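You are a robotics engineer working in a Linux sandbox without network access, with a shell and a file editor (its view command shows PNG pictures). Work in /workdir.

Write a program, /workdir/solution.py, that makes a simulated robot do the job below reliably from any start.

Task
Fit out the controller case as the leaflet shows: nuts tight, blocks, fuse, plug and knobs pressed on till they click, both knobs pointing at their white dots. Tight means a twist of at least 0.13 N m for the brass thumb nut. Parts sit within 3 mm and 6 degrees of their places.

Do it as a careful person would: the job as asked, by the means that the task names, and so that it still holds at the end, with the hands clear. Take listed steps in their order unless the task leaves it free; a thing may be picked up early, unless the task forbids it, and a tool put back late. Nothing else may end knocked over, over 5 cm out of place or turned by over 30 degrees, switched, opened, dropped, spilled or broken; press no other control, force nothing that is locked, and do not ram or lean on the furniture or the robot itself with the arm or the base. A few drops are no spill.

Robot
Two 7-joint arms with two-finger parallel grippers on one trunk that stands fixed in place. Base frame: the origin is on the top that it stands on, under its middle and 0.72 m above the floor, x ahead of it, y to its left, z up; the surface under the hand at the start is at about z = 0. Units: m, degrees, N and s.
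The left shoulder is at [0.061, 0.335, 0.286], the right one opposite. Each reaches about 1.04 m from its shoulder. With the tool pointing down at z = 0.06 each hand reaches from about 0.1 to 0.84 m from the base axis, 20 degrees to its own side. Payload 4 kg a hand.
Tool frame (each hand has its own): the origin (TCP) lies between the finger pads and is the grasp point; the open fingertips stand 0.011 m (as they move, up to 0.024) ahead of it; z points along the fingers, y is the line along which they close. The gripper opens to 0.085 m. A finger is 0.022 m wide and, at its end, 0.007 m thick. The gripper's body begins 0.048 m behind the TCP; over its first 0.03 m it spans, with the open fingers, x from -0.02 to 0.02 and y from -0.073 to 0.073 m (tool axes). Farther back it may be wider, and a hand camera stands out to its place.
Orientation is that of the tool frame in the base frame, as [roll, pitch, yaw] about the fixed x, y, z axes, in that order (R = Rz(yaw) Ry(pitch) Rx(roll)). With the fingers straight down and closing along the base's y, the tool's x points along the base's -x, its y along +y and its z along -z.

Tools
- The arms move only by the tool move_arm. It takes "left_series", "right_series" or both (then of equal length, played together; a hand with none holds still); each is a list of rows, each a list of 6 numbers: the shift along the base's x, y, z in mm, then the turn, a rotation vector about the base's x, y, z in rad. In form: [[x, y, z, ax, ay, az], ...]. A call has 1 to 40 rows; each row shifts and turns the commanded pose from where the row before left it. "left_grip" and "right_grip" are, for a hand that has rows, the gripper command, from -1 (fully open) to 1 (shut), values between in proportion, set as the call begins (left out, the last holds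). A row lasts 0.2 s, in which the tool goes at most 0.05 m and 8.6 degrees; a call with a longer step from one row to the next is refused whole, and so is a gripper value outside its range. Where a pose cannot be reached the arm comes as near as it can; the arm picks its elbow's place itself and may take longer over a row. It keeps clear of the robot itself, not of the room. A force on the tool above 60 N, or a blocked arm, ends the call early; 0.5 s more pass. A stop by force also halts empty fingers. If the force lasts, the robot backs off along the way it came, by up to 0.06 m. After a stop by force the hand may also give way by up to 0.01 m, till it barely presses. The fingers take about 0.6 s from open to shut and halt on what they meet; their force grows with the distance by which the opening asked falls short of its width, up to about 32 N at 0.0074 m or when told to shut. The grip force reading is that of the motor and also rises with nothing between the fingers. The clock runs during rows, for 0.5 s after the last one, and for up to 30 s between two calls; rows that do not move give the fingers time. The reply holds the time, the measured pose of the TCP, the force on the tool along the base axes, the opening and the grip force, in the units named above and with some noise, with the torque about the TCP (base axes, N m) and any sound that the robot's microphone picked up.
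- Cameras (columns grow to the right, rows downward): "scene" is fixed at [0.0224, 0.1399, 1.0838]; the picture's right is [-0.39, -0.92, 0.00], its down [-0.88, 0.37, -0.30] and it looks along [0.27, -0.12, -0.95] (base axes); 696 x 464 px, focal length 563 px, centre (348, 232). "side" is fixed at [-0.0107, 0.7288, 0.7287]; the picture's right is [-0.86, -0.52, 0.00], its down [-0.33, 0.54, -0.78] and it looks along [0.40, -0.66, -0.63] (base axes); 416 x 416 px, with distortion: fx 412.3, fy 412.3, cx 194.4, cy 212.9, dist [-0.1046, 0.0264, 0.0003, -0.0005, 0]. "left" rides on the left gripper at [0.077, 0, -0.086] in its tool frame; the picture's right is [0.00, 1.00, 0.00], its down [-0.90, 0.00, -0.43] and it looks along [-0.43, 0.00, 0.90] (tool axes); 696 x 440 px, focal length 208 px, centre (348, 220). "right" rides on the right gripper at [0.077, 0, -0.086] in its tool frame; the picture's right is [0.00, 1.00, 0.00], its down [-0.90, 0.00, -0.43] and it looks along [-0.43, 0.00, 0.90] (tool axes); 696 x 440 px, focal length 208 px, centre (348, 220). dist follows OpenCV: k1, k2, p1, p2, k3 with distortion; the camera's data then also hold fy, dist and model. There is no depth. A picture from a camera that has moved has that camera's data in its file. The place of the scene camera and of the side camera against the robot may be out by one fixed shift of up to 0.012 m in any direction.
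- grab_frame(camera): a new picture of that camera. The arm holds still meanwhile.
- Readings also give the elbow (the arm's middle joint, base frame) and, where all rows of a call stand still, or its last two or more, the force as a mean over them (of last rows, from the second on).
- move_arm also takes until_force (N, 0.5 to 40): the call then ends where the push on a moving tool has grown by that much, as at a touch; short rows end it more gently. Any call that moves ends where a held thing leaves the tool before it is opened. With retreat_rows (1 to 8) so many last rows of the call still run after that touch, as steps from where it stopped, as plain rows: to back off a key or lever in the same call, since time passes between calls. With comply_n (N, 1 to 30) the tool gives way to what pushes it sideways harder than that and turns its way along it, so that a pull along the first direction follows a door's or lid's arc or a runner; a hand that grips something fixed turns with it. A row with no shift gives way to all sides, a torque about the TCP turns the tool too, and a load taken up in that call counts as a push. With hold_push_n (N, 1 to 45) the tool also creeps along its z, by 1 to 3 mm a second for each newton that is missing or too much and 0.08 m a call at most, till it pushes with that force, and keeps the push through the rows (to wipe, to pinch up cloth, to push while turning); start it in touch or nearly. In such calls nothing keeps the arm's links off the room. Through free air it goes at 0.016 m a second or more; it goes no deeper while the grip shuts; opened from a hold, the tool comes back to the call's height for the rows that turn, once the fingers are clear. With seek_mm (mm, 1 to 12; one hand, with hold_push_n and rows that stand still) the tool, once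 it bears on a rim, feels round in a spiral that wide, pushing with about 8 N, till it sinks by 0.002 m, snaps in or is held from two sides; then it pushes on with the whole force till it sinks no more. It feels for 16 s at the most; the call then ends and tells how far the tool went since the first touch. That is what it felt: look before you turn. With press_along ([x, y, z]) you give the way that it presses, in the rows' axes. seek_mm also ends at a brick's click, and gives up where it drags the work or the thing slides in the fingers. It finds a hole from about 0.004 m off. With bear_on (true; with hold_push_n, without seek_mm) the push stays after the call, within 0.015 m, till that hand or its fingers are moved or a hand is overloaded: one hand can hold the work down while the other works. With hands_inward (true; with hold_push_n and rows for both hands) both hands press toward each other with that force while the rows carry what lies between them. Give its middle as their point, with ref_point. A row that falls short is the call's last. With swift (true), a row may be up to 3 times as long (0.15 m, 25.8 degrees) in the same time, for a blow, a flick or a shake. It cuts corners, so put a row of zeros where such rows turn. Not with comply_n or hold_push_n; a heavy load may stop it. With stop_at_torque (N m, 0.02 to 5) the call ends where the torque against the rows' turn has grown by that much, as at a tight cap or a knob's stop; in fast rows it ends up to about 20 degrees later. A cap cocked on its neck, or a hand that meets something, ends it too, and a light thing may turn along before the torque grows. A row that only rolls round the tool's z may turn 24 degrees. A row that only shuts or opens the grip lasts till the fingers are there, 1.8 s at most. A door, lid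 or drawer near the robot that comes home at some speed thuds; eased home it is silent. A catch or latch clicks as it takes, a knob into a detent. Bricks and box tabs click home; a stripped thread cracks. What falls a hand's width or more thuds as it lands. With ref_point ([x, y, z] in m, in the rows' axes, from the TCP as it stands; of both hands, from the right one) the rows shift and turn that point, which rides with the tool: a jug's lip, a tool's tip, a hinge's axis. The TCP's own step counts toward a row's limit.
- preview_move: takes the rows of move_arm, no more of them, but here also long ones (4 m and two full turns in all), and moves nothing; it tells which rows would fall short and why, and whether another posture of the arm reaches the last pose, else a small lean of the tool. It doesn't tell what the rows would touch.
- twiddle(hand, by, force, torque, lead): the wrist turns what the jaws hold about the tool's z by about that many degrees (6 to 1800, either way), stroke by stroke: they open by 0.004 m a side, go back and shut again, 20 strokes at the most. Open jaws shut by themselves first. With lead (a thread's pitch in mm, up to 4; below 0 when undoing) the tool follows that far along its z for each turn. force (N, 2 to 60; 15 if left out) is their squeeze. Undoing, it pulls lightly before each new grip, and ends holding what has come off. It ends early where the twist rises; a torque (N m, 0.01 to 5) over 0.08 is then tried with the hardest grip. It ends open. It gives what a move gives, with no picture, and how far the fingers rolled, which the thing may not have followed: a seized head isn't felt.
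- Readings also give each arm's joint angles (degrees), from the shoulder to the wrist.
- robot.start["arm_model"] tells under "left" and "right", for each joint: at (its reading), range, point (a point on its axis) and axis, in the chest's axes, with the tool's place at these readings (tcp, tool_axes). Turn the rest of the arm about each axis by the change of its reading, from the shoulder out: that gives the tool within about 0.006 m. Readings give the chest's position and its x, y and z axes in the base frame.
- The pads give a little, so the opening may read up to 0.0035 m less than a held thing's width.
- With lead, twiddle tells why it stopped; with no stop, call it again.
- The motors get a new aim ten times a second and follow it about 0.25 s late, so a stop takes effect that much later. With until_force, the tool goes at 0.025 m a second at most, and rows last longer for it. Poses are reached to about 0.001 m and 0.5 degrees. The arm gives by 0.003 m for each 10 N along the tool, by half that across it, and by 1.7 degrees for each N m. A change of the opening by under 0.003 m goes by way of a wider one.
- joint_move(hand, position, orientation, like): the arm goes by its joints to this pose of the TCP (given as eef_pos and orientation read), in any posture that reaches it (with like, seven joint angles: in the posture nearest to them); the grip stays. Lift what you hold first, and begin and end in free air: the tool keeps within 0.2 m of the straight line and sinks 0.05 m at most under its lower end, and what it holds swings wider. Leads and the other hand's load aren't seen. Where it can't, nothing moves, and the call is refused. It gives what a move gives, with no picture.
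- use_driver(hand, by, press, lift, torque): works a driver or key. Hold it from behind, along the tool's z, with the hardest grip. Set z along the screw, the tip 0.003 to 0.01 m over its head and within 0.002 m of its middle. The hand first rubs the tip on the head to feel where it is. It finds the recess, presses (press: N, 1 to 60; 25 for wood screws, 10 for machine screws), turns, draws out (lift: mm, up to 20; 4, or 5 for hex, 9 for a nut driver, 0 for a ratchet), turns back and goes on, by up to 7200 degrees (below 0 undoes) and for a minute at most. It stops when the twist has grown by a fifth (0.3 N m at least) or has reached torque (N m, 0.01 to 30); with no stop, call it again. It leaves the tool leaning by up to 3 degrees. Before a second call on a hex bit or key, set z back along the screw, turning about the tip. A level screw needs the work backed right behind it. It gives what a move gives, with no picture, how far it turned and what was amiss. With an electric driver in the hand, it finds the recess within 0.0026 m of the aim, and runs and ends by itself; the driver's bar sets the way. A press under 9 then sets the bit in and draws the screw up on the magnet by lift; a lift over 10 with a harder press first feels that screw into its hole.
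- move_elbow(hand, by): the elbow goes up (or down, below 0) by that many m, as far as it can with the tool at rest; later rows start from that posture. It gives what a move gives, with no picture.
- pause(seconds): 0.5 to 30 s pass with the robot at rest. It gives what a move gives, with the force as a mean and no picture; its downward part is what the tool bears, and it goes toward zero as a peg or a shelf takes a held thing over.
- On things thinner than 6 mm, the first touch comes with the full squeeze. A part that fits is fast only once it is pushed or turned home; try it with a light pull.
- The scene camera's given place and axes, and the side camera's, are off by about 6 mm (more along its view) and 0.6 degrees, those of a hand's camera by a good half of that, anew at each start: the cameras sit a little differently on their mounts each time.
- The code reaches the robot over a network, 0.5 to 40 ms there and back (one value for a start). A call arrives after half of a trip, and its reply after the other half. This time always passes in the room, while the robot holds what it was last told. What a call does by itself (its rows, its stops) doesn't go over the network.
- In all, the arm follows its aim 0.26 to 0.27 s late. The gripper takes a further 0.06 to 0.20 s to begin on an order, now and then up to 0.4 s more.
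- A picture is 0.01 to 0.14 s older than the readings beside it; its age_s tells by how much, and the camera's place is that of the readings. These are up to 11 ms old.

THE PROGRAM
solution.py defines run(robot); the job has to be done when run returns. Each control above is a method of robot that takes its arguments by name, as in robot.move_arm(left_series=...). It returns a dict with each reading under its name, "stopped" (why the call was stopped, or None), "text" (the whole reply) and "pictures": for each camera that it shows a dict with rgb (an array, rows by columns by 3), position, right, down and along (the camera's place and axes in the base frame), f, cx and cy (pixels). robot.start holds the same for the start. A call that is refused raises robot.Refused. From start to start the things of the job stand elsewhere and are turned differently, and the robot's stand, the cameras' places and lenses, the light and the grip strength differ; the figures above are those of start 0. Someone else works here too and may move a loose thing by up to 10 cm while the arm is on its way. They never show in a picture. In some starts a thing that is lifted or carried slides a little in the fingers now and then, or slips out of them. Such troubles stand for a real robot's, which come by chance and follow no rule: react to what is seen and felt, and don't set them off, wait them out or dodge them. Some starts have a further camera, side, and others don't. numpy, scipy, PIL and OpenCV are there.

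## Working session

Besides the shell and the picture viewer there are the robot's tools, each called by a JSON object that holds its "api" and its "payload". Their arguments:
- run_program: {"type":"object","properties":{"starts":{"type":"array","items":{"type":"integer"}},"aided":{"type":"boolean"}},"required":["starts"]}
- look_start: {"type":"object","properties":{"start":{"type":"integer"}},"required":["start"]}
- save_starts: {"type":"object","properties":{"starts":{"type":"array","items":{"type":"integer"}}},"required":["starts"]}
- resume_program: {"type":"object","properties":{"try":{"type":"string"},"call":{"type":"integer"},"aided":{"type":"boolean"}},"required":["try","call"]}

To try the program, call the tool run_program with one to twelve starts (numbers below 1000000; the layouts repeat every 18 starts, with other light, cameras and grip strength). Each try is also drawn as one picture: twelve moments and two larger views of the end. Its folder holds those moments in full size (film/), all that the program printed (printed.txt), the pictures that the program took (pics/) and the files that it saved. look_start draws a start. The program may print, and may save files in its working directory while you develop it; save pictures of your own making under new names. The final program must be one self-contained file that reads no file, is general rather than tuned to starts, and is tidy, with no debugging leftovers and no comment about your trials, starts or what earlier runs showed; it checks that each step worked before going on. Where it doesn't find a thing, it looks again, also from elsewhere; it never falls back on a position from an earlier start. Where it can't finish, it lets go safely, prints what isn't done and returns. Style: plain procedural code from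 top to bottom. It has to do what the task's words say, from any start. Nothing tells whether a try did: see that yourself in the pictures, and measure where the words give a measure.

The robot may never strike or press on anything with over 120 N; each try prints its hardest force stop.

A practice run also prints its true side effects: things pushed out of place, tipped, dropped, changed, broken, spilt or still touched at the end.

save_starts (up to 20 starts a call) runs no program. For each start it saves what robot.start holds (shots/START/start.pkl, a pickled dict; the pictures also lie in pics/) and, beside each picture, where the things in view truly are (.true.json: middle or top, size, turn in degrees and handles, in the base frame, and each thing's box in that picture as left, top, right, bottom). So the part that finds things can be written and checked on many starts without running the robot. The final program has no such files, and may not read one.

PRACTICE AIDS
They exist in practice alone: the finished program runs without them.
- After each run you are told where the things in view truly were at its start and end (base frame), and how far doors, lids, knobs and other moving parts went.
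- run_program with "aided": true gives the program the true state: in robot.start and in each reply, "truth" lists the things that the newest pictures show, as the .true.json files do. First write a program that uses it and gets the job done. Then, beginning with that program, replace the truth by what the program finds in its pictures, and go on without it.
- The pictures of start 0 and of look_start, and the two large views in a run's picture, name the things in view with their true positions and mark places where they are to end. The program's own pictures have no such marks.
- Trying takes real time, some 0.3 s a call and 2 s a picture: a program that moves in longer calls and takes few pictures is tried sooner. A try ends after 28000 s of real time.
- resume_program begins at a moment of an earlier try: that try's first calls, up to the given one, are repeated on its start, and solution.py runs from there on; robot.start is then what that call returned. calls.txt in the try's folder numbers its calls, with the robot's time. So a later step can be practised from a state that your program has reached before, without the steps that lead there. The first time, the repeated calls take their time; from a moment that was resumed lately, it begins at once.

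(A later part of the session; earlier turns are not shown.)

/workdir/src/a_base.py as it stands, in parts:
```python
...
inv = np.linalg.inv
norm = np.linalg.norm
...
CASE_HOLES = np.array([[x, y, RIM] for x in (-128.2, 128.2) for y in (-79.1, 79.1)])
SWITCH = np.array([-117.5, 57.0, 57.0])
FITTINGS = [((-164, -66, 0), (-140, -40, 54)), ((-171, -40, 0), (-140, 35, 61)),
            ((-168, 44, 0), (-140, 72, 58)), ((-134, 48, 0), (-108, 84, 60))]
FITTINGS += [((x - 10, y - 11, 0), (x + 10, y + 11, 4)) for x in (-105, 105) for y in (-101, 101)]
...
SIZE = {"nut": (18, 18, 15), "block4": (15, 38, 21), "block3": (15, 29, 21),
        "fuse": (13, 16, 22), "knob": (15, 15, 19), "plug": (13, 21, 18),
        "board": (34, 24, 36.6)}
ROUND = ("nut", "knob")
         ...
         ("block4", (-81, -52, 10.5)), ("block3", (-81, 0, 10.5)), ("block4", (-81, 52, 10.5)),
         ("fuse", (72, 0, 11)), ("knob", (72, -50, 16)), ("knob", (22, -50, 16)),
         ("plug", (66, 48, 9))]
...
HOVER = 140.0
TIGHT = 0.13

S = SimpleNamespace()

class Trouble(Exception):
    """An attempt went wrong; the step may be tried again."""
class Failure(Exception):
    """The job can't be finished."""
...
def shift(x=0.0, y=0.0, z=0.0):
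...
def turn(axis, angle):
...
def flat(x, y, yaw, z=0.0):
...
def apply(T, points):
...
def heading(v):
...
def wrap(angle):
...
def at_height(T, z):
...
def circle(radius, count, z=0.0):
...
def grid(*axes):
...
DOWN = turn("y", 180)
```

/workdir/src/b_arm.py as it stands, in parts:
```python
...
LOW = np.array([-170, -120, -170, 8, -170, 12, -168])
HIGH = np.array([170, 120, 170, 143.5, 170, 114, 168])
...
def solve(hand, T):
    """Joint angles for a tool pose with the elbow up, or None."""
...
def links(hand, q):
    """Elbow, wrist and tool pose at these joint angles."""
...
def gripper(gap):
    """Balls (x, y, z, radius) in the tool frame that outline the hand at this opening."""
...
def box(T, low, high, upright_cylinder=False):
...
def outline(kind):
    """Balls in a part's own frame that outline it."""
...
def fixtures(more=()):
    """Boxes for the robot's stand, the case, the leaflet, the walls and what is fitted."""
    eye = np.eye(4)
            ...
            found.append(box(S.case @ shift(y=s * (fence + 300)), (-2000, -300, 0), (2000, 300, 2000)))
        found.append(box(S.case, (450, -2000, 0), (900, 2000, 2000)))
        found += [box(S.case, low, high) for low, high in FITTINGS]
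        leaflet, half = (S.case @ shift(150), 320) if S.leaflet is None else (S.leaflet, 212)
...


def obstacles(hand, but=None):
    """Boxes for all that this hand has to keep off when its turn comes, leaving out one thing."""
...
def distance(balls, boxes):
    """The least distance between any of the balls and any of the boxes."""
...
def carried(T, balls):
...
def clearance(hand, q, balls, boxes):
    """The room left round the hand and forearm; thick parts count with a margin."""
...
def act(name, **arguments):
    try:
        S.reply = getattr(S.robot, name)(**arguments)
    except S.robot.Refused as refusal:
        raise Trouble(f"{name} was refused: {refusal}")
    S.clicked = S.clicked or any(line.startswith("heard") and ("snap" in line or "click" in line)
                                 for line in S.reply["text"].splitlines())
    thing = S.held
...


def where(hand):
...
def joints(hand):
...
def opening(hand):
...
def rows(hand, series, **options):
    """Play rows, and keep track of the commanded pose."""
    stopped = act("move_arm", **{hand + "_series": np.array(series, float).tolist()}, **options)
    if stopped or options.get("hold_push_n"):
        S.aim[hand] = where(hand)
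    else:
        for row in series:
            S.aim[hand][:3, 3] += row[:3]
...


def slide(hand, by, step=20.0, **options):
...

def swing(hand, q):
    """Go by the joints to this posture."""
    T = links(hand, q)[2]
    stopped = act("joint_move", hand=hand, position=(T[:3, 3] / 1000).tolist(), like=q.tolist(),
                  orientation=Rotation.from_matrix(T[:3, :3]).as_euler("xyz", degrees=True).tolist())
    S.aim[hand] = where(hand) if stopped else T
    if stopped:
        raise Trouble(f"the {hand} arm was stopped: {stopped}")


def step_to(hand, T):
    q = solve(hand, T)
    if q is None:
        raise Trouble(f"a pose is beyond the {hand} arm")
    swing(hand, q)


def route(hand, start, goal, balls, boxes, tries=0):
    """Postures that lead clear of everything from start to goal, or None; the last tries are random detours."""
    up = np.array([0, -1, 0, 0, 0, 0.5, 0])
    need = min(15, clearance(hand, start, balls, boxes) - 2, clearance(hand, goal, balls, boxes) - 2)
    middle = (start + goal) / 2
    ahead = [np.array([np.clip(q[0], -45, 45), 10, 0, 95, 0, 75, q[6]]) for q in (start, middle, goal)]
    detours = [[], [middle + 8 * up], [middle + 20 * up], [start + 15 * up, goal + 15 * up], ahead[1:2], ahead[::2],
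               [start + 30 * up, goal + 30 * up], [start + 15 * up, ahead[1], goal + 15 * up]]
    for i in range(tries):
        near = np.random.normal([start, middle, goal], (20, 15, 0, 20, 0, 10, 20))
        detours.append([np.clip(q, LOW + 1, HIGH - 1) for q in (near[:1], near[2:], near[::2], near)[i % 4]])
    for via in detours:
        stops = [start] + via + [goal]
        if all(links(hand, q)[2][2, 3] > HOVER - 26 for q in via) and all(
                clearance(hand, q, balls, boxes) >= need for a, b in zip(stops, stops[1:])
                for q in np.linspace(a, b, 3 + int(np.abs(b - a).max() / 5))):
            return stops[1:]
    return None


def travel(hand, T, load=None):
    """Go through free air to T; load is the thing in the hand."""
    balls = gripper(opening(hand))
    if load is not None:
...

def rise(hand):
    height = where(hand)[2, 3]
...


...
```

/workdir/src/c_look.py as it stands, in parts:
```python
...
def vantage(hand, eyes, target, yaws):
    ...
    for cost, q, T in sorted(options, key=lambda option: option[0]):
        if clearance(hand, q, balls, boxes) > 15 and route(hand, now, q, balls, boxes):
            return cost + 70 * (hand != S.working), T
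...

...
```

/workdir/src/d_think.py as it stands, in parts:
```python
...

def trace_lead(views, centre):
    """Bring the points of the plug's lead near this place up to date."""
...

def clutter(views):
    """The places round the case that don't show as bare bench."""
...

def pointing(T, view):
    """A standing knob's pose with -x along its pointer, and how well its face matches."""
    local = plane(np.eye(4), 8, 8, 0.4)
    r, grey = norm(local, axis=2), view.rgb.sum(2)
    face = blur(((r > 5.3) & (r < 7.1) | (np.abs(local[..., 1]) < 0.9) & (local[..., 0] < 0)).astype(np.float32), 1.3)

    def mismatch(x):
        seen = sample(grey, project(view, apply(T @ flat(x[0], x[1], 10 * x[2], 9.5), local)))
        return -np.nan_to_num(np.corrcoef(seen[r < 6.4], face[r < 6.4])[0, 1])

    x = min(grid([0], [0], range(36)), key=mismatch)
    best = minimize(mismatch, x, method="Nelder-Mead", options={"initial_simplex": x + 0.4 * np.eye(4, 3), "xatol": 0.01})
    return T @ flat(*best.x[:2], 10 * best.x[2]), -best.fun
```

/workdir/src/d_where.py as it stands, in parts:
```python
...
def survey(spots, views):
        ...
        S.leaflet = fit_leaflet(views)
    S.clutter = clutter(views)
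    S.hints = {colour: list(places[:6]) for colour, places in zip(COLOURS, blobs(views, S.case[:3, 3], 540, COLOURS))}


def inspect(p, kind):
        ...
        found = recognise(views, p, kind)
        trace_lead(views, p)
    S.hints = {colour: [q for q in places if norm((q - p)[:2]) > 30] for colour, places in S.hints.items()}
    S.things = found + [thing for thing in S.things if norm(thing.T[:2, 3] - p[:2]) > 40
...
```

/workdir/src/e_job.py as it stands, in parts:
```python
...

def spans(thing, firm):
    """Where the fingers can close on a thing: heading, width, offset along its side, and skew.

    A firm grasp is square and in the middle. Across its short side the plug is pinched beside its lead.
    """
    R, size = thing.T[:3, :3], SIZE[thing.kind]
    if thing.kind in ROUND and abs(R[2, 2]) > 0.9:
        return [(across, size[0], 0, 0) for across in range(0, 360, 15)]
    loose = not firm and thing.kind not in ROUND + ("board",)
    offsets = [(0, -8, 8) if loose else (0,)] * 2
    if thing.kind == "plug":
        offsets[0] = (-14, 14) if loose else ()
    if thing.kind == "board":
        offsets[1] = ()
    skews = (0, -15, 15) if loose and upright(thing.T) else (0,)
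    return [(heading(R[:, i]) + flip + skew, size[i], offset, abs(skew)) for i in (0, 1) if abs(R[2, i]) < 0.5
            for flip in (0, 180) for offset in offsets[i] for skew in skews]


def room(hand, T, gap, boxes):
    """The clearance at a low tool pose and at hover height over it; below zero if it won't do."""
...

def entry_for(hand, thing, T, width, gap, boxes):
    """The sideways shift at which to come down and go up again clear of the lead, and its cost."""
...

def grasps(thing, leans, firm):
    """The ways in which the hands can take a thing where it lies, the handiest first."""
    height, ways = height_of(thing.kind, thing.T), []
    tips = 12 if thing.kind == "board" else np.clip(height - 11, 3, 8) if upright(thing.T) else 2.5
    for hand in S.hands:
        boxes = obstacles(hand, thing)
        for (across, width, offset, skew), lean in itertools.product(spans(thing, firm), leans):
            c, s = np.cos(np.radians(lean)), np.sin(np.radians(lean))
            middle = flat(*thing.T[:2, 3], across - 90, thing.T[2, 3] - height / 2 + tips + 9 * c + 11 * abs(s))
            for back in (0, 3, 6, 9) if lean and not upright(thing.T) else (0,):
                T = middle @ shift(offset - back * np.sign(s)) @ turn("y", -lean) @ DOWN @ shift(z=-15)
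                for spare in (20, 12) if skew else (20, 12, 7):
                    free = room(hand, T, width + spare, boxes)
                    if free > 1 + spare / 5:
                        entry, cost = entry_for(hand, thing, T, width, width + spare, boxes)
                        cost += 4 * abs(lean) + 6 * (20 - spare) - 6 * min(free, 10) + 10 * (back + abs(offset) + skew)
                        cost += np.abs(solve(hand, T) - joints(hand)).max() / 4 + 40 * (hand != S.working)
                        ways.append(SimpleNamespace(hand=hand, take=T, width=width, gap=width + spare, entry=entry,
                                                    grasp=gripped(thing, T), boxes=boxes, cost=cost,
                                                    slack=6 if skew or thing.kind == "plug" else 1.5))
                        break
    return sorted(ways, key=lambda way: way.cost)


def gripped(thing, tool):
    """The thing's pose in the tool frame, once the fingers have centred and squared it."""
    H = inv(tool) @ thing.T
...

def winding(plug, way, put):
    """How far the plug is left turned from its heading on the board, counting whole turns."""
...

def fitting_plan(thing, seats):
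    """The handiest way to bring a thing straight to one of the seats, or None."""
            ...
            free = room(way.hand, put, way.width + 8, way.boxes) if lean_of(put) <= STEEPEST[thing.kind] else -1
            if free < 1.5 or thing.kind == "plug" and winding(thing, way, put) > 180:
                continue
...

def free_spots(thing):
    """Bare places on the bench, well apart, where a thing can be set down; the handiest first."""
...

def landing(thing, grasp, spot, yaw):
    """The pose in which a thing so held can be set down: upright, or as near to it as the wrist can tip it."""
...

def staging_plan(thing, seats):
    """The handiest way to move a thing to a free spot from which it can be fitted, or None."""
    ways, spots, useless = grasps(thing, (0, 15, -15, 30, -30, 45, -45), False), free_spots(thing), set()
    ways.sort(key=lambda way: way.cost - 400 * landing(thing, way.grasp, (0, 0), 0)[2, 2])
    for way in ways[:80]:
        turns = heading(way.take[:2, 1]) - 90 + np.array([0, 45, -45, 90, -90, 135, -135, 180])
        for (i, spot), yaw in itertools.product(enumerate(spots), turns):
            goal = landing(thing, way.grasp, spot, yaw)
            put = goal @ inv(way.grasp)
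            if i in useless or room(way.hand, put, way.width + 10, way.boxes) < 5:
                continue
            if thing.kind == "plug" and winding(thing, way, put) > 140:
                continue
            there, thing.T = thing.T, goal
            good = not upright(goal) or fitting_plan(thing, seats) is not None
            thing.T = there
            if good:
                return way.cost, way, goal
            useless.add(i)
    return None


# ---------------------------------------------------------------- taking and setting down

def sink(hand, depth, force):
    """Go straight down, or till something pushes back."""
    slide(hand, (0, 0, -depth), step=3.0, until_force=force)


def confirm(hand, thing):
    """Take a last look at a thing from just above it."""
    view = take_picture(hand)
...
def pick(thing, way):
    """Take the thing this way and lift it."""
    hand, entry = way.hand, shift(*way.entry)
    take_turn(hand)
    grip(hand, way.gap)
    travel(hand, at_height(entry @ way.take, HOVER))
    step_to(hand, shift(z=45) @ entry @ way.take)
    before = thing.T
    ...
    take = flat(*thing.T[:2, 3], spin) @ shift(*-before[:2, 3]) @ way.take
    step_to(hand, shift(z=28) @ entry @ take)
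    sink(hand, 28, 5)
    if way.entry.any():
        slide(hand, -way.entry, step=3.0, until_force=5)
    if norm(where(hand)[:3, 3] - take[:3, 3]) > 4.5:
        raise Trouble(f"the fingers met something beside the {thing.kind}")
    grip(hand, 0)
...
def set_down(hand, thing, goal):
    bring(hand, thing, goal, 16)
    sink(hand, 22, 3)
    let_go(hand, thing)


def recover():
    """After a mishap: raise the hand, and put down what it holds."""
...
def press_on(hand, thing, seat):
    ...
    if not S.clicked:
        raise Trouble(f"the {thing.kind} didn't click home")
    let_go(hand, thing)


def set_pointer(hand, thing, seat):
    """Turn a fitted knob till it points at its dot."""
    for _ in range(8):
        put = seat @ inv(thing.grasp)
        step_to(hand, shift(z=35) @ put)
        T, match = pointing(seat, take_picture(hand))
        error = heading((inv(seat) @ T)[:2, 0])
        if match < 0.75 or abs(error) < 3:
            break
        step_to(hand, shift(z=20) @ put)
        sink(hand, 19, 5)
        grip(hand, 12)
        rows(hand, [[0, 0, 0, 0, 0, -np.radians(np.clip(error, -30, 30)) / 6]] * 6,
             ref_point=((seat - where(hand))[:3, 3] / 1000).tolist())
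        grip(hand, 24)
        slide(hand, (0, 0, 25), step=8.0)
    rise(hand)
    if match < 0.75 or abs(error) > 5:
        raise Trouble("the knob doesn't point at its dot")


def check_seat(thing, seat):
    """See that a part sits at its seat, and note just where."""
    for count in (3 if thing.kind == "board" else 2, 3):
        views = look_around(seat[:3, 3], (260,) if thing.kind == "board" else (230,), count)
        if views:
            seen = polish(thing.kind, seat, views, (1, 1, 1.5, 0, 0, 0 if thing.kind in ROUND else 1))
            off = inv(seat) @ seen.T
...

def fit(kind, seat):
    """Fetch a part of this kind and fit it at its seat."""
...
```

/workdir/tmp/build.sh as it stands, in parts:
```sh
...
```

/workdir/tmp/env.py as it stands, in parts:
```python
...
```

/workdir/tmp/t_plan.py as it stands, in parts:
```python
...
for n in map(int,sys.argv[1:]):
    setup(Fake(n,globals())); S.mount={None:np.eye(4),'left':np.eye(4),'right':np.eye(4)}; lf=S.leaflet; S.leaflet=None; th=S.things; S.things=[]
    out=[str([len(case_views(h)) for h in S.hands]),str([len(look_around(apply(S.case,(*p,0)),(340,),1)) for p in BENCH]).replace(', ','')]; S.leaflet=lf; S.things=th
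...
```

View /workdir/tmp/a.png

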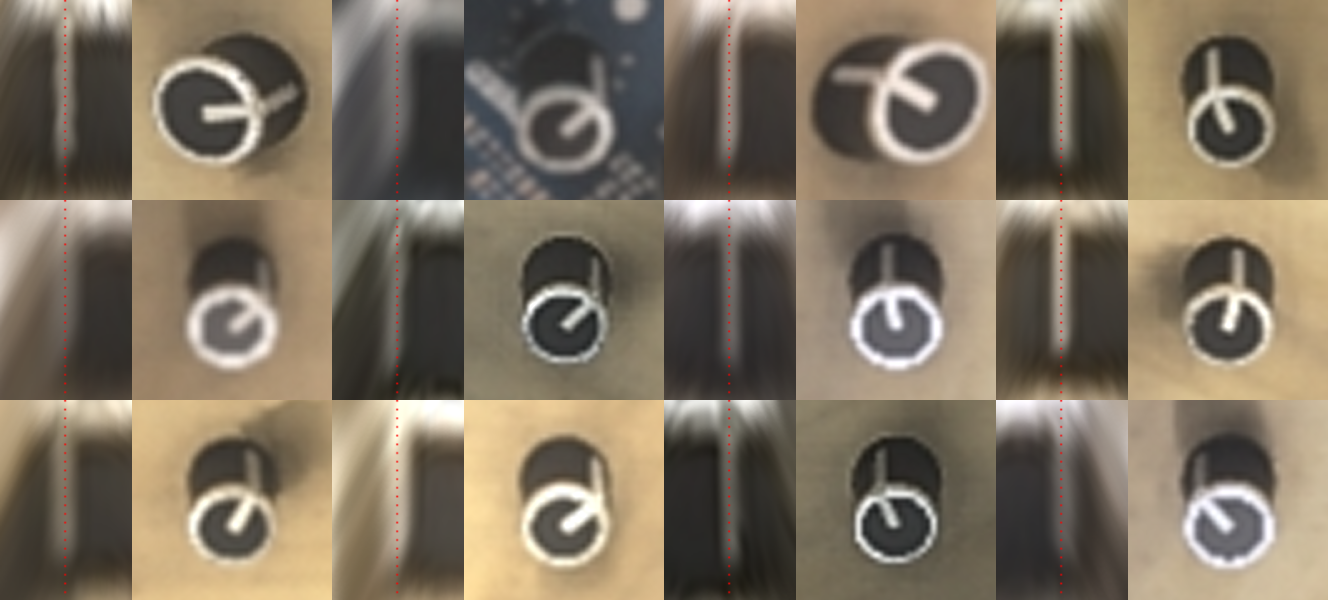

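```bash
cd /workdir; export OMP_NUM_THREADS=1 OPENBLAS_NUM_THREADS=1; cat > tmp/k7.py <<'E'
exec(open('/workdir/tmp/groups.py').read())
D=pickle.load(open('/workdir/tmp/knobs.pkl','rb')); S.wood={None:np.zeros(3)}
def pointing2(T, view, W=1.0, ZT=9.5, RS=7.3):
    top = plane(np.eye(4), 8, 8, 0.4)
    r, grey = norm(top, axis=2), view.rgb.sum(2)
    face = blur(((r > 5.3) & (r < 7.1) | (np.abs(top[..., 1]) < 0.9) & (top[..., 0] < 0)).astype(np.float32), 1.3)
    side = plane(shift(-RS) @ turn("y", 90), 4.5, 2.4, 0.3)
    patches = [(top[r < 6.4] + (0, 0, ZT), face[r < 6.4]), (side.reshape(-1, 3), np.exp(-side[..., 1].ravel() ** 2))]
    def matches(x):
        pose = T @ flat(x[0], x[1], 10 * x[2])
        return [np.nan_to_num(np.corrcoef(sample(grey, project(view, apply(pose, points)[None]))[0], shade)[0, 1]) for points, shade in patches]
    x = max(grid([0], [0], range(36)), key=lambda x: matches(x)[0])
    facing = abs(wrap(heading(-apply(inv(T), camera(view)[:3, 3])) - 10 * x[2])) < 40
    best = minimize(lambda x: -np.dot(matches(x), (1, W * facing)), x, method="Nelder-Mead", options={"initial_simplex": x + 0.4 * np.eye(4, 3), "xatol": 0.01})
    return T @ flat(*best.x[:2], 10 * best.x[2]), matches(best.x)
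np.random.seed(0)
sel=[d for d in D if abs(heading(-d[3][:2]))<32 and heading((norm(d[3][:2]),d[3][2]))<70]
P=[(polish('knob',T,[w],(1,1,0,0,0,0)).T,w,norm(c)) for _,_,T,c,w in sel]; d=np.array([p[2] for p in P]); print(len(P),(d<200).sum())
for W,ZT,RS in ((0,9.5,7.3),(.3,9.5,7.3),(1,9.5,7.3),(1,10,7.3),(1,9.5,7.0),(1,9.5,7.6)):
    R=[pointing2(T,w,W,ZT,RS) for T,w,_ in P]; e=np.array([wrap(heading(r[0][:2,0])-heading(p[0][:2,0])) for r,p in zip(R,P)]); m=np.array([r[1] for r in R])
    print(W,ZT,RS,[f"{e[k].mean():.1f}+-{e[k].std():.1f} max{np.abs(e[k]).max():.1f}" for k in (d<200,d>=200)],np.percentile(m,(0,10,50),axis=0).T.tolist().__repr__()[:0],np.percentile(m,(0,10,50),axis=0).T.ravel())
E
python tmp/k7.py
```

```text
77 13
0 9.5 7.3 ['-0.1+-1.2 max3.0', '-0.8+-2.3 max11.8']  [ 0.35  0.87  0.93 -0.05  0.89  0.95]
0.3 9.5 7.3 ['-0.4+-1.3 max3.5', '-0.7+-2.0 max11.8']  [ 0.35  0.87  0.93 -0.    0.91  0.96]
1 9.5 7.3 ['-0.4+-1.2 max3.0', '-0.8+-2.2 max13.1']  [0.35 0.87 0.93 0.   0.91 0.96]
1 10 7.3 ['-0.4+-1.2 max3.0', '-0.7+-1.9 max9.9']  [ 0.36  0.87  0.93 -0.    0.91  0.96]
1 9.5 7.0 ['-0.4+-2.0 max4.7', '-0.7+-1.9 max6.7']  [ 0.31  0.86  0.93 -0.    0.91  0.96]
1 9.5 7.6 ['-0.5+-0.8 max1.6', '-0.7+-2.0 max12.5']  [ 0.35  0.87  0.93 -0.    0.91  0.96]
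```

```bash
cd /workdir; export OMP_NUM_THREADS=1 OPENBLAS_NUM_THREADS=1; cat > tmp/k8.py <<'E'
exec(open('/workdir/tmp/k7.py').read().split('np.random.seed')[0])
np.random.seed(0)
sel=[d for d in D if norm(d[3])<200]
P=[(polish('knob',T,[w],(1,1,0,0,0,0)).T,w,c,run) for run,_,T,c,w in sel]; print(len(P))
out=[]
for T,w,c,run in P:
    r=pointing(T,w); r2=pointing2(T,w,1,9.5,7.6); out.append((round(heading(-c[:2])),round(wrap(heading(r[0][:2,0])-heading(T[:2,0]))),round(wrap(heading(r2[0][:2,0])-heading(T[:2,0]))),run[2:3]+run[9:]))
print(' '.join(f"{a}:{e}/{f}({r})" for a,e,f,r in sorted(out)))
E
python tmp/k8.py
```

```text
97
-179:-4/-4(70) -178:-3/-3(70) -177:-5/-5(70) -177:-3/-3(710) -177:1/1(70) -176:-4/-4(710) -176:0/0(70) -175:-3/-3(70) -175:-2/-2(70) -173:1/1(05) -165:1/1(05) -163:-1/-1(710) -161:1/1(06) -160:1/1(08) -159:-2/-2(75) -158:2/2(08) -157:0/0(06) -156:0/0(70) -150:1/1(03) -131:-1/-1(710) -130:4/4(016) -118:-4/-4(75) -118:4/4(03) -118:5/5(05) -114:4/4(03) -93:2/2(75) -89:0/0(03) -84:174/174(03) -78:1/1(710) -75:-1/-1(70) -74:-1/-1(05) -67:-1/-1(70) -61:-5/-5(05) -60:-1/-1(710) -60:1/1(710) -57:1/1(016) -55:2/2(016) -51:1/1(06) -50:0/0(06) -46:-1/-1(02) -46:-1/-1(75) -42:-1/-1(710) -38:1/0(07) -23:1/-1(08) -22:2/0(06) -21:0/-1(03) -21:1/0(08) -19:0/-1(710) -17:2/0(70) -12:0/1(07) -7:-1/-1(08) -5:-1/-1(02) 13:-2/-2(02) 18:0/0(710) 21:-1/0(02) 26:1/1(016) 29:-3/-1(02) 35:-2/0(75) 44:2/2(06) 45:-6/-6(75) 45:-2/-2(75) 46:-6/-6(75) 47:-3/-3(70) 48:1/1(016) 52:-2/-2(02) 54:-1/-1(70) 57:-5/-5(75) 59:-7/-7(75) 60:-1/-1(710) 62:1/1(75) 63:-8/-8(75) 68:-3/-3(02) 68:0/0(08) 69:0/0(08) 74:-3/-3(75) 74:-2/-2(710) 80:-3/-3(70) 80:-1/-1(70) 91:-2/-2(70) 113:-4/-4(017) 119:-3/-3(03) 123:1/1(017) 127:-1/-1(08) 129:-1/-1(07) 135:-2/-2(710) 136:-2/-2(02) 136:-1/-1(07) 138:-2/-2(70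) 139:-1/-1(75) 143:0/0(03) 146:-1/-1(03) 156:-1/-1(07) 162:1/1(017) 164:-3/-3(710) 164:-2/-2(75) 167:0/0(06) 178:2/2(08)
```

```bash
cd /workdir; export OMP_NUM_THREADS=1 OPENBLAS_NUM_THREADS=1; cat > tmp/k9.py <<'E'
exec(open('/workdir/tmp/groups.py').read())
ims=[]
for run in ['027_start%d'%s for s in(0,1,5,7,10,14)]:
    L=opened(run); cal=[e for e in L[1:] if e['tag']=='cal'][::3]; vs=[mk(e) for e in cal+[e for e in L[1:20] if e['tag']=='survey']]; t0=time.time()
    cells=apply(S.case,grid(np.arange(-330,180,3),np.arange(40,340,3),np.arange(2,96,3))).reshape(170,-1,3)
    sh=np.vstack([painted(vs,c,['orange'],3)[0] for c in np.array_split(cells,10)]); im=np.full((100,170,3),255,np.uint8); m=sh.reshape(170,100,-1).max(2).T[::-1]
    im[m>.25]=(180,180,255); im[m>.35]=(0,160,0); im[m>.5]=(255,0,0)
    im=cv2.resize(im,None,fx=2.4,fy=2.4,interpolation=0); ims.append(im); print(round(time.time()-t0,1),end=' ')
sheet(ims,3)
E
python tmp/k9.py
```

```text
2.0 1.4 1.9 1.9 2.0 2.0 
```

View /workdir/tmp/a.png

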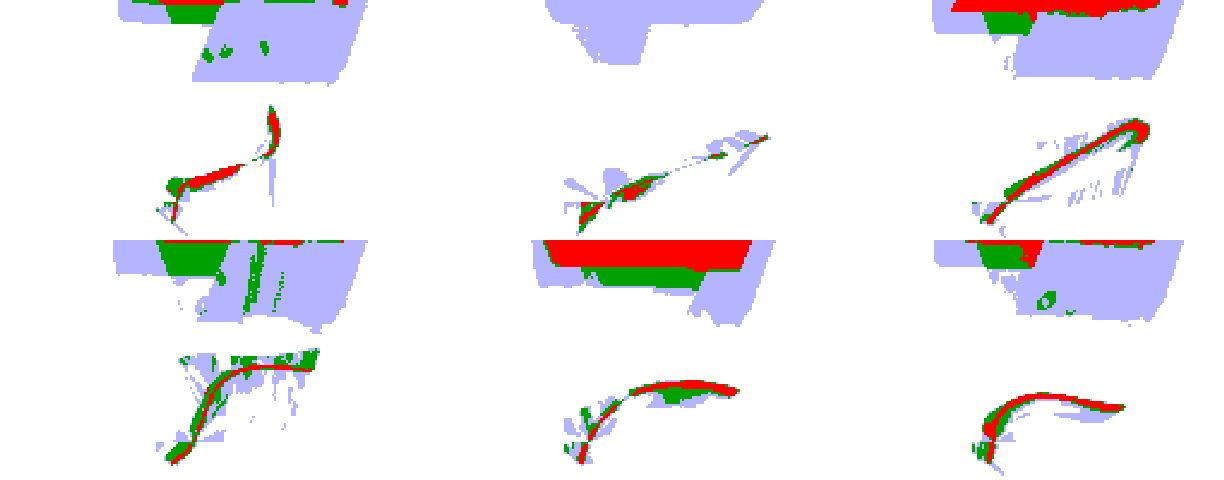

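```bash
cd /workdir; export OMP_NUM_THREADS=1 OPENBLAS_NUM_THREADS=1; cat tmp/sub.py; cp -r src tmp/src_027; cat > tmp/e1.py <<'E'
exec(open('/workdir/tmp/sub.py').read())
A,B,C,T,W,J,M=('/workdir/src/%s.py'%n for n in 'a_base b_arm c_look d_think d_where e_job f_main'.split())
sub(A,'("knob", (72, -50, 16)), ("knob", (22, -50, 16))','("knob", (72, -50, 17)), ("knob", (22, -50, 17))')
sub(A,'SWITCH = np.array([-117.5, 57.0, 57.0])\n','SWITCH = np.array([-117.5, 57.0, 57.0])\nLEAD_REACH = 310.0\n')
sub(B,'''"""Boxes for the robot's stand, the case, the leaflet, the walls and what is fitted."""''','''"""Boxes for the robot's stand, the case, the leaflet, the walls, the rack and what is fitted."""''')
sub(B,'''        found.append(box(S.case, (450, -2000, 0), (900, 2000, 2000)))
''','''            found.append(box(S.case @ shift(x=s * 750), (-300, -2000, 0), (300, 2000, 2000)))
''')
between(B,'def swing(hand, q):','def rise(hand):','''def swing(hand, q):
    """Go by the joints to this posture; tells whether the robot took the order."""
    T = links(hand, q)[2]
    try:
        stopped = act("joint_move", hand=hand, position=(T[:3, 3] / 1000).tolist(), like=q.tolist(),
                      orientation=Rotation.from_matrix(T[:3, :3]).as_euler("xyz", degrees=True).tolist())
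    except S.robot.Refused:
        return False
    S.aim[hand] = where(hand) if stopped else T
    if stopped:
        raise Trouble(f"the {hand} arm was stopped: {stopped}")
    return True


def step_to(hand, T):
    q = solve(hand, T)
    if q is None or not swing(hand, q):
        raise Trouble(f"a pose is beyond the {hand} arm")


def routes(hand, start, goal, balls, boxes, tries=0, reach=np.inf):
    """Lists of postures that lead clear of everything to the goal, within reach of the switch; the tries are random."""
    up = np.array([0, -1, 0, 0, 0, 0.5, 0])
    need = min(15, clearance(hand, start, balls, boxes) - 2, clearance(hand, goal, balls, boxes) - 2)
    middle = (start + goal) / 2
    ahead = [np.array([np.clip(q[0], -45, 45), 10, 0, 95, 0, 75, q[6]]) for q in (start, middle, goal)]
    detours = [[], [middle + 3 * up], [middle + 8 * up], [middle + 20 * up], [start + 15 * up, goal + 15 * up], ahead[1:2],
               ahead[::2], [start + 30 * up, goal + 30 * up], [start + 15 * up, ahead[1], goal + 15 * up]]
    for i in range(tries):
        near = np.random.normal([start, middle, goal], np.random.random() * np.array([30, 20, 0, 30, 0, 15, 30]))
        detours.append([np.clip(q, LOW + 1, HIGH - 1) for q in (near[:1], near[1:2], near[2:], near[::2], near)[i % 5]])
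    switch = np.zeros(3) if S.case is None else apply(S.case, SWITCH)
    for via in detours:
        stops, places = [start] + via + [goal], [links(hand, q)[2][:3, 3] for q in via]
        if all(p[2] > HOVER - 26 and norm(p - switch) < reach for p in places) and all(
                clearance(hand, q, balls, boxes) >= need for a, b in zip(stops, stops[1:])
                for q in np.linspace(a, b, 3 + int(np.abs(b - a).max() / 5))):
            yield stops[1:]


def travel(hand, T, load=None):
    """Go through free air to T, by another way if one is refused; load is the thing in the hand."""
    balls, goal, boxes = gripper(opening(hand)), solve(hand, T), obstacles(hand, load)
    if load is not None:
        balls = np.vstack([balls, carried(load.grasp, outline(load.kind))])
    reach = LEAD_REACH if load is not None and load.kind == "plug" else np.inf
    for refused in range(0 if goal is None else 12):
        stops = next(itertools.islice(routes(hand, joints(hand), goal, balls, boxes, 1000, reach), refused, None), None)
        if stops is None:
            break
        if all(swing(hand, q) for q in stops):
            return
    raise Trouble(f"no free way for the {hand} arm")


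''')
sub(B,'''    try:
        S.reply = getattr(S.robot, name)(**arguments)
    except S.robot.Refused as refusal:
        raise Trouble(f"{name} was refused: {refusal}")
''','''    S.reply = getattr(S.robot, name)(**arguments)
''')
sub(B,'''    stopped = act("move_arm", **{hand + "_series": np.array(series, float).tolist()}, **options)
''','''    try:
        stopped = act("move_arm", **{hand + "_series": np.array(series, float).tolist()}, **options)
    except S.robot.Refused as refusal:
        raise Trouble(f"a move was refused: {refusal}")
''')
sub(C,'and route(hand, now, q, balls, boxes):','and any(routes(hand, now, q, balls, boxes)):')
between(T,'def trace_lead(','def clutter(','''def trace_lead(views, centre, reach, step, share):
    """Bring the points of the plug's lead round this place up to date: those that this share of the views show."""
    side = np.arange(-reach - 20, reach + 21, step)
    cells = grid(side, side, np.arange(2, 96, step)).reshape(len(side), -1, 3) + np.r_[centre[:2], 0]
    found = np.vstack([batch[painted(views, batch, ["orange"], min(len(views), 2 + len(views) // 5))[0] > share]
                       for batch in np.array_split(cells, 8)])
    found = np.unique(np.round(found / 3) * 3, axis=0)
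    S.lead = np.vstack([S.lead[(np.abs(S.lead - centre)[:, :2] > reach).any(1)],
                        found[norm(found - apply(S.case, SWITCH), axis=1) < LEAD_REACH - 20]])


''')
s=open(T).read(); s=s[:s.index('def pointing(')]+'''def pointing(T, view):
    """A standing knob's pose with -x along its pointer, and how well its face matches.

    The pointer runs on down the knob's side, which tells the most where that side faces the camera.
    """
    top, side = plane(np.eye(4), 8, 8, 0.4), plane(shift(-7.6) @ turn("y", 90), 4.5, 2.4, 0.3).reshape(-1, 3)
    r, grey = norm(top, axis=2), view.rgb.sum(2)
    face = blur(((r > 5.3) & (r < 7.1) | (np.abs(top[..., 1]) < 0.9) & (top[..., 0] < 0)).astype(np.float32), 1.3)
    patches = [(top[r < 6.4] + (0, 0, 9.5), face[r < 6.4]), (side, np.exp(-side[:, 1] ** 2))]

    def matches(x):
        pose = T @ flat(x[0], x[1], 10 * x[2])
        return [np.nan_to_num(np.corrcoef(sample(grey, project(view, apply(pose, points)[None]))[0], shade)[0, 1])
                for points, shade in patches]

    x = max(grid([0], [0], range(36)), key=lambda x: matches(x)[0])
    facing = abs(wrap(heading(-apply(inv(T), camera(view)[:3, 3])) - 10 * x[2])) < 40
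    x = minimize(lambda x: -np.dot(matches(x), (1, facing)), x, method="Nelder-Mead",
                 options={"initial_simplex": x + 0.4 * np.eye(4, 3), "xatol": 0.01}).x
    return T @ flat(*x[:2], 10 * x[2]), matches(x)[0]
'''; open(T,'w').write(s)
sub(W,'        trace_lead(views, p)\n','        trace_lead(views, p, 50, 2, 0.75)\n')
sub(W,'    S.clutter = clutter(views)\n','    S.clutter = clutter(views)\n    trace_lead(views, apply(S.case, (-90, 150, 0)), 200, 3, 0.5)\n')

between(J,'def spans(','def room(','''def spans(thing, firm):
    """Where the fingers can close on a thing: heading, width, offset along its side, and skew.

    A firm grasp is square and in the middle. The plug is pinched beside its lead, if not with the lead between.
    """
    R, size = thing.T[:3, :3], SIZE[thing.kind]
    if thing.kind in ROUND and abs(R[2, 2]) > 0.9:
        return [(across, size[0], 0, 0) for across in range(0, 360, 15)]
    loose = not firm and thing.kind not in ROUND + ("board",)
    offsets = [(0, -8, 8) if loose else (0,)] * 2 + [() if firm else (0,)]
    if thing.kind == "plug":
        offsets[0] = (-14, 14) if loose else ()
    if thing.kind == "board":
        offsets[1:] = (), ()
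    return [(heading(R[:, i]) + flip + skew, size[i], offset, abs(skew)) for i in range(3) if abs(R[2, i]) < 0.5
            for flip in (0, 180) for offset in offsets[i] for skew in ((0, -15, 15) if loose else (0,))]


''')
between(J,'def entry_for(','def gripped(','''def grasps(thing, leans, firm):
    """The ways in which the hands can take a thing where it lies, the handiest first; more at random after troubles."""
    height, ways, body = height_of(thing.kind, thing.T), [], carried(thing.T, outline(thing.kind))
    tips = 12 if thing.kind == "board" else np.clip(height - 11, 3, 8) if upright(thing.T) else 2.5
    for hand in S.hands:
        boxes = obstacles(hand, thing)
        for (across, width, offset, skew), lean in itertools.product(spans(thing, firm), leans):
            c, s = np.cos(np.radians(lean)), np.sin(np.radians(lean))
            middle = flat(*thing.T[:2, 3], across - 90, thing.T[2, 3] - height / 2 + tips + 9 * c + 11 * abs(s))
            for back in (0, 3, 6, 9) if lean and not upright(thing.T) else (0,):
                T = middle @ shift(offset - back * np.sign(s)) @ turn("y", -lean) @ DOWN @ shift(z=-15)
                for spare in (20, 12) if skew else (20, 12, 7):
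                    free = room(hand, T, width + spare, boxes)
                    if free > 1 + spare / 5:
                        swept = np.vstack([body, carried(T, gripper(width + spare)), carried(T, gripper(width))])
                        cost = SNAG * (thing.kind != "plug" and under_lead(swept)) + 10 * (back + abs(offset) + skew)
                        cost += 4 * abs(lean) + 6 * (20 - spare) - 6 * min(free, 10) + 40 * (hand != S.working)
                        cost += np.abs(solve(hand, T) - joints(hand)).max() / 4 + np.random.uniform(0, 40 * S.troubles)
                        ways.append(SimpleNamespace(hand=hand, take=T, width=width, gap=width + spare, boxes=boxes,
                                                    grasp=gripped(thing, T), cost=cost,
                                                    slack=6 if skew or thing.kind == "plug" else 1.5))
                        break
    return sorted(ways, key=lambda way: way.cost)


''')
sub(A,'TIGHT = 0.13\n','TIGHT = 0.13\nSNAG = 2000  # the cost of a grasp that may catch the lead\n')
between(J,'def winding(','def fitting_plan(','''def bearing(p):
    """The direction in which a place lies from the switch, against the case's x."""
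    return (heading(apply(inv(S.case), p) - SWITCH) + 90) % 360 - 90


def winding(plug, way, put):
    """The heading against the case's x in which the plug is left, counting whole turns of its lead."""
    bend = wrap(heading(plug.T[:2, 1]) - heading(S.case[:2, 1]) - bearing(plug.T[:3, 3]))
    near = apply(inv(plug.T), S.lead[norm(S.lead - plug.T[:3, 3], axis=1) < 40])
    if abs(bend) > 110 and near[:, 1].sum() * bend < 0:
        bend -= 360 * np.sign(bend)
    path = [links(way.hand, q)[2] for q in np.linspace(solve(way.hand, way.take), solve(way.hand, put), 12)]
    return bearing(plug.T[:3, 3]) + bend + sum(wrap(heading(b[:2, 1]) - heading(a[:2, 1])) for a, b in zip(path, path[1:]))


''')
sub(J,'and winding(thing, way, put) > 180:','and abs(winding(thing, way, put)) > 180:')
between(J,'def free_spots(','def landing(','''def stretched_lead(spot):
    return np.linspace(np.r_[apply(S.case, SWITCH)[:2], 40], np.r_[spot[:2], 40], 60)


def free_spots(thing):
    """Bare places on the bench, well apart, where a thing can be set down; the handiest first.

    The plug goes where its lead is nearly stretched and runs far from the other parts.
    """
    boxes, need = obstacles(S.working, thing), 140 if thing.kind == "board" else 45
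    others = [other.T[:3, 3] for other in S.things if other is not thing]
    others += [p for colour, places in S.hints.items() if colour != "white" for p in places[:3]]

    def cost(p):
        far = norm(p - S.case[:3, 3]) + norm(p - thing.T[:3, 3]) / 2
        if thing.kind != "plug":
            return far
        aside = min([80] + [norm((stretched_lead(p) - other)[:, :2], axis=1).min() for other in others])
        return far - 12 * aside - 8 * norm(p - apply(S.case, SWITCH))

    local = grid(np.arange(-200, 161, 20), np.arange(-400, 341, 20), [5])
    local = local[np.abs(local[:, 1]) > 125 + need]
    if thing.kind == "plug":
        local = np.vstack([circle(radius, 72, 5)[6:34] for radius in (250, 215)]) + np.r_[SWITCH[:2], 0]
    spots = []
    for p in sorted(apply(S.case, local), key=cost):
        if len(spots) == 12 or any(norm(p[:2] - spot) < 40 for spot in spots):
            continue
        bare = min(distance(np.r_[p, 0][None], boxes), norm(S.clutter - p[:2], axis=1).min()) > need
        if bare and (thing.kind == "plug" or not under_lead(np.r_[p, need][None])):
            spots.append(p[:2])
    return spots


''')
between(J,'def staging_plan(','# ---------------------------------------------------------------- taking','''def staging_plan(thing, seats):
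    """The handiest way to move a thing to a free spot, from which it can be brought to one of the seats if any."""
    ways, spots, useless = grasps(thing, (0, 15, -15, 30, -30, 45, -45), False), free_spots(thing), set()
    ways.sort(key=lambda way: way.cost - 400 * landing(thing, way.grasp, (0, 0), 0)[2, 2])
    for (i, spot), way in ((place, way) for some in (ways[:8], ways[8:80]) for place in enumerate(spots) for way in some):
        for yaw in heading(way.take[:2, 1]) - 90 + np.array([0, 45, -45, 90, -90, 135, -135, 180]):
            goal = landing(thing, way.grasp, spot, yaw)
            put = goal @ inv(way.grasp)
            if i in useless or room(way.hand, put, way.width + 10, way.boxes) < 5:
                continue
            if thing.kind == "plug" and abs(winding(thing, way, put) - bearing(goal[:3, 3])) > (30 if upright(goal) else 90):
                continue
            there, thing.T = thing.T, goal
            good = not seats or not upright(goal) or fitting_plan(thing, seats) is not None
            thing.T = there
            if good:
                return way.cost, way, goal
            useless.add(i)
    return None


def in_the_way(thing, snagged):
    """The loose part that hinders taking a thing, just looked at: the plug by its lead, or a neighbour; or None."""
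    if snagged:
        return locate("plug")
    near = [other for other in S.things if other is not thing and apart(other, thing) < 70]
    other = min(near, key=lambda other: apart(other, thing), default=None)
    return other and inspect(other.T[:3, 3], other.kind)


''')
sub(J,'''    hand, entry = way.hand, shift(*way.entry)
''','''    hand = way.hand
''')
sub(J,'at_height(entry @ way.take, HOVER)','at_height(way.take, HOVER)')
sub(J,'shift(z=45) @ entry @ way.take','shift(z=45) @ way.take')
sub(J,'shift(z=28) @ entry @ take','shift(z=28) @ take')
sub(J,'''    if way.entry.any():
        slide(hand, -way.entry, step=3.0, until_force=5)
''','')
sub(J,'''    if way.entry.any():
        slide(hand, (0, 0, 2))
        slide(hand, way.entry, step=4.0)
''','')
sub(J,'''    sink(hand, 22, 3)
    let_go(hand, thing)
''','''    sink(hand, 22, 3)
    let_go(hand, thing)
    if thing.kind == "plug":
        S.lead = stretched_lead(thing.T[:3, 3])
''')
sub(J,'''        raise Trouble(f"the {thing.kind} didn't click home")
''','''        raise Trouble(f"the {thing.kind} didn't click home")
    slide(hand, (0, 0, -3))
''')
between(J,'def set_pointer(','def check_seat(','''def set_pointer(hand, thing, seat):
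    """Look at a fitted knob from its dot's side, and turn it till it points there."""
    put, eyes = seat @ inv(thing.grasp), apply(seat, grid((-75, -95), (-12, 0, 12), (155, 180)))
    for _ in range(6):
        view = look(seat[:3, 3], eyes, [hand]) or look(seat[:3, 3], eyes, S.hands)
        if view is None:
            break
        T, match = pointing(polish("knob", seat, [view], (1, 1, 0, 0, 0, 0)).T, view)
        error = heading((inv(seat) @ T)[:2, 0])
        if match < 0.75:
            break
        if abs(error) < 3:
            return
        take_turn(hand)
        travel(hand, at_height(put, HOVER), thing)
        step_to(hand, shift(z=22) @ put)
        sink(hand, 21, 5)
        grip(hand, 0)
        rows(hand, [[0, 0, 0, 0, 0, -np.radians(np.clip(error, -30, 30)) / 6]] * 6,
             ref_point=((seat - where(hand))[:3, 3] / 1000).tolist())
        grip(hand, 24)
        slide(hand, (0, 0, 25), step=8.0)
        rise(hand)
    raise Trouble("the knob doesn't point at its dot")


''')
s=open(J).read(); s=s[:s.index('def fit(kind, seat):')]+'''def advance(kind, seats):
    """Fasten a part of this kind, and give it with its hand and seat; or only make that possible, and give None."""
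    thing = locate(kind)
    plan = fitting_plan(thing, seats)
    staging = staging_plan(thing, seats) if plan is None or plan[0] > SNAG / 2 else None
    plan, staging = (plan, None) if staging is None or plan is not None and staging[0] > SNAG / 2 else (None, staging)
    if (plan or staging) is None or (plan or staging)[0] > SNAG / 2 and S.cleared < 3:
        other = in_the_way(thing, plan or staging)
        clearing = other and staging_plan(other, [])
        S.cleared += 1
        if not clearing:
            raise Trouble(f"no hand can take the {kind} where it lies")
        thing, plan, staging = other, None, clearing
    _, way, goal = plan or staging
    pick(thing, way)
    if staging:
        set_down(way.hand, thing, goal)
        return None
    {"board": lay_board, "nut": screw_on}.get(kind, press_on)(way.hand, thing, goal)
    return way.hand, thing, goal


def fit(kind, seat):
    """Fetch a part of this kind and fit it at its seat."""
    yaws = {"nut": range(0, 360, 15), "block4": (0, 180), "block3": (0, 180), "fuse": (0, 180)}.get(kind, (0,))
    S.troubles = S.cleared = 0
    for _ in range(20):
        try:
            recover()
            fastened = advance(kind, [seat @ turn("z", yaw) for yaw in yaws])
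            if fastened:
                hand, thing, goal = fastened
                if kind == "knob":
                    set_pointer(hand, thing, goal)
                check_seat(thing, goal)
                S.things = [other for other in S.things if other is not thing]
                S.fitted.append(thing)
                return
        except Trouble as trouble:
            print(f"{kind}: {trouble}")
            S.troubles += 1
    raise Failure(f"the {kind} couldn't be fitted")
'''; open(J,'w').write(s)
E
python tmp/e1.py; sed -i 's/^setup_x//; s/; S.leaflet=None; th=S.things/; S.troubles=0; S.hints={}; S.leaflet=None; th=S.things/' tmp/t_plan.py; sed -i 's/S.lead=e\[.lead.\]; S.held=None/S.lead=e["lead"]; S.held=None; S.troubles=0; S.hints={}/' tmp/groups.py; sh tmp/build.sh;  (timeout 550 python tmp/t_plan.py 0 1 2 3 4 5 6 7 8 > tmp/p1.txt 2>&1 & timeout 550 python tmp/t_plan.py 9 10 11 12 13 14 15 16 17 > tmp/p2.txt 2>&1; wait); cat tmp/p1.txt tmp/p2.txt | sed -E 's/ [a-z]{2}:[rl]0\/0(g[0-9]+)?/ ./g' | cut -c1-260
```

```text
def sub(p,old,new):
    p='/workdir/'+p; s=open(p).read(); assert s.count(old)==1,(p,old,s.count(old)); open(p,'w').write(s.replace(old,new))
def between(p,a,b,new):
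    p='/workdir/'+p; s=open(p).read(); i=s.index(a); j=len(s) if b is None else s.index(b,i); open(p,'w').write(s[:i]+new+s[j:])
0 [6, 6] [11111] . . . . . [r30 334,191,1.0] . . fu:l15/15 . . . 12
1 [6] [11111] bo:r15/15 . . . . . . [r45 879,-576,1.0] fu:r30/30 kn:r15/15 . . 7
2 [6, 6] [11111] . . . . . . . fu:r15/15 . . . 10
3 [6, 6] [11111] . . . . . . . fu:r30/30 . . . 10
4 [6, 6] [11111] . . . [r15 314,191,1.0] . . . bl:l30/30 . . . [r0 434,191,1.0] . 14
5 [6, 6] [11111] . . . [r15 314,191,1.0] . . . . fu:r15/15 . . . 13
6 [6, 6] [11111] . . . . . . . fu:r15/15 . . pl:l30/30g12 10
7 [6, 6] [11111] bo:r15/15 . . [r15 374,191,1.0] . bl:r30/30g12 . . . . kn:l15/15 [l45 454,191,1.0] . 17
8 [6, 6] [11111] . . . . . . . fu:r30/30 . . pl:r15/29 11
9 [4, 6] [11111] . . . . . bl:r15/15 bl:l15/15 [r45 314,-469,1.0] . . . [r15 434,-109,1.0] . 13
10 [6, 6] [11111] bo:r15/15 . . [r45 184,191,1.0] . . . . fu:l15/15 . . pl:r30/30g12 12
11 [6, 6] [11111] . . . [l45 354,211,1.0] . . . . . . . pl:l15/15 14
12 [6, 6] [11111] . . . . . . . fu:r15/15 . . [r15 434,191,1.0] . 11
13 [6, 6] [11111] . . . . bl:r15/15 . . . . . . 10
14 [6, 6] [11111] . . [r15 354,191,1.0] . [r15 354,191,1.0] . . . bl:r30/30 fu:l30/30 . . [r0 434,191,1.0] . 17
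15 [6, 6] [11111] bo:r15/15 . . . [r15 384,-59,1.0] . . . . . . . 13
16 [6, 6] [11111] . . . [r15 314,191,1.0] . . . bl:r15/15 . . . . 14
17 [6, 6] [11111] . . . . . . . fu:r15/15 . . [r0 404,-59,1.0] . 13Traceback (most recent call last):
  File "/workdir/tmp/e1.py", line 3, in <module>
    sub(A,'("knob", (72, -50, 16)), ("knob", (22, -50, 16))','("knob", (72, -50, 17)), ("knob", (22, -50, 17))')
    ~~~^^^^^^^^^^^^^^^^^^^^^^^^^^^^^^^^^^^^^^^^^^^^^^^^^^^^^^^^^^^^^^^^^^^^^^^^^^^^^^^^^^^^^^^^^^^^^^^^^^^^^^^^^
  File "<string>", line 2, in sub
FileNotFoundError: [Errno 2] No such file or directory: '/workdir//workdir/src/a_base.py'
```

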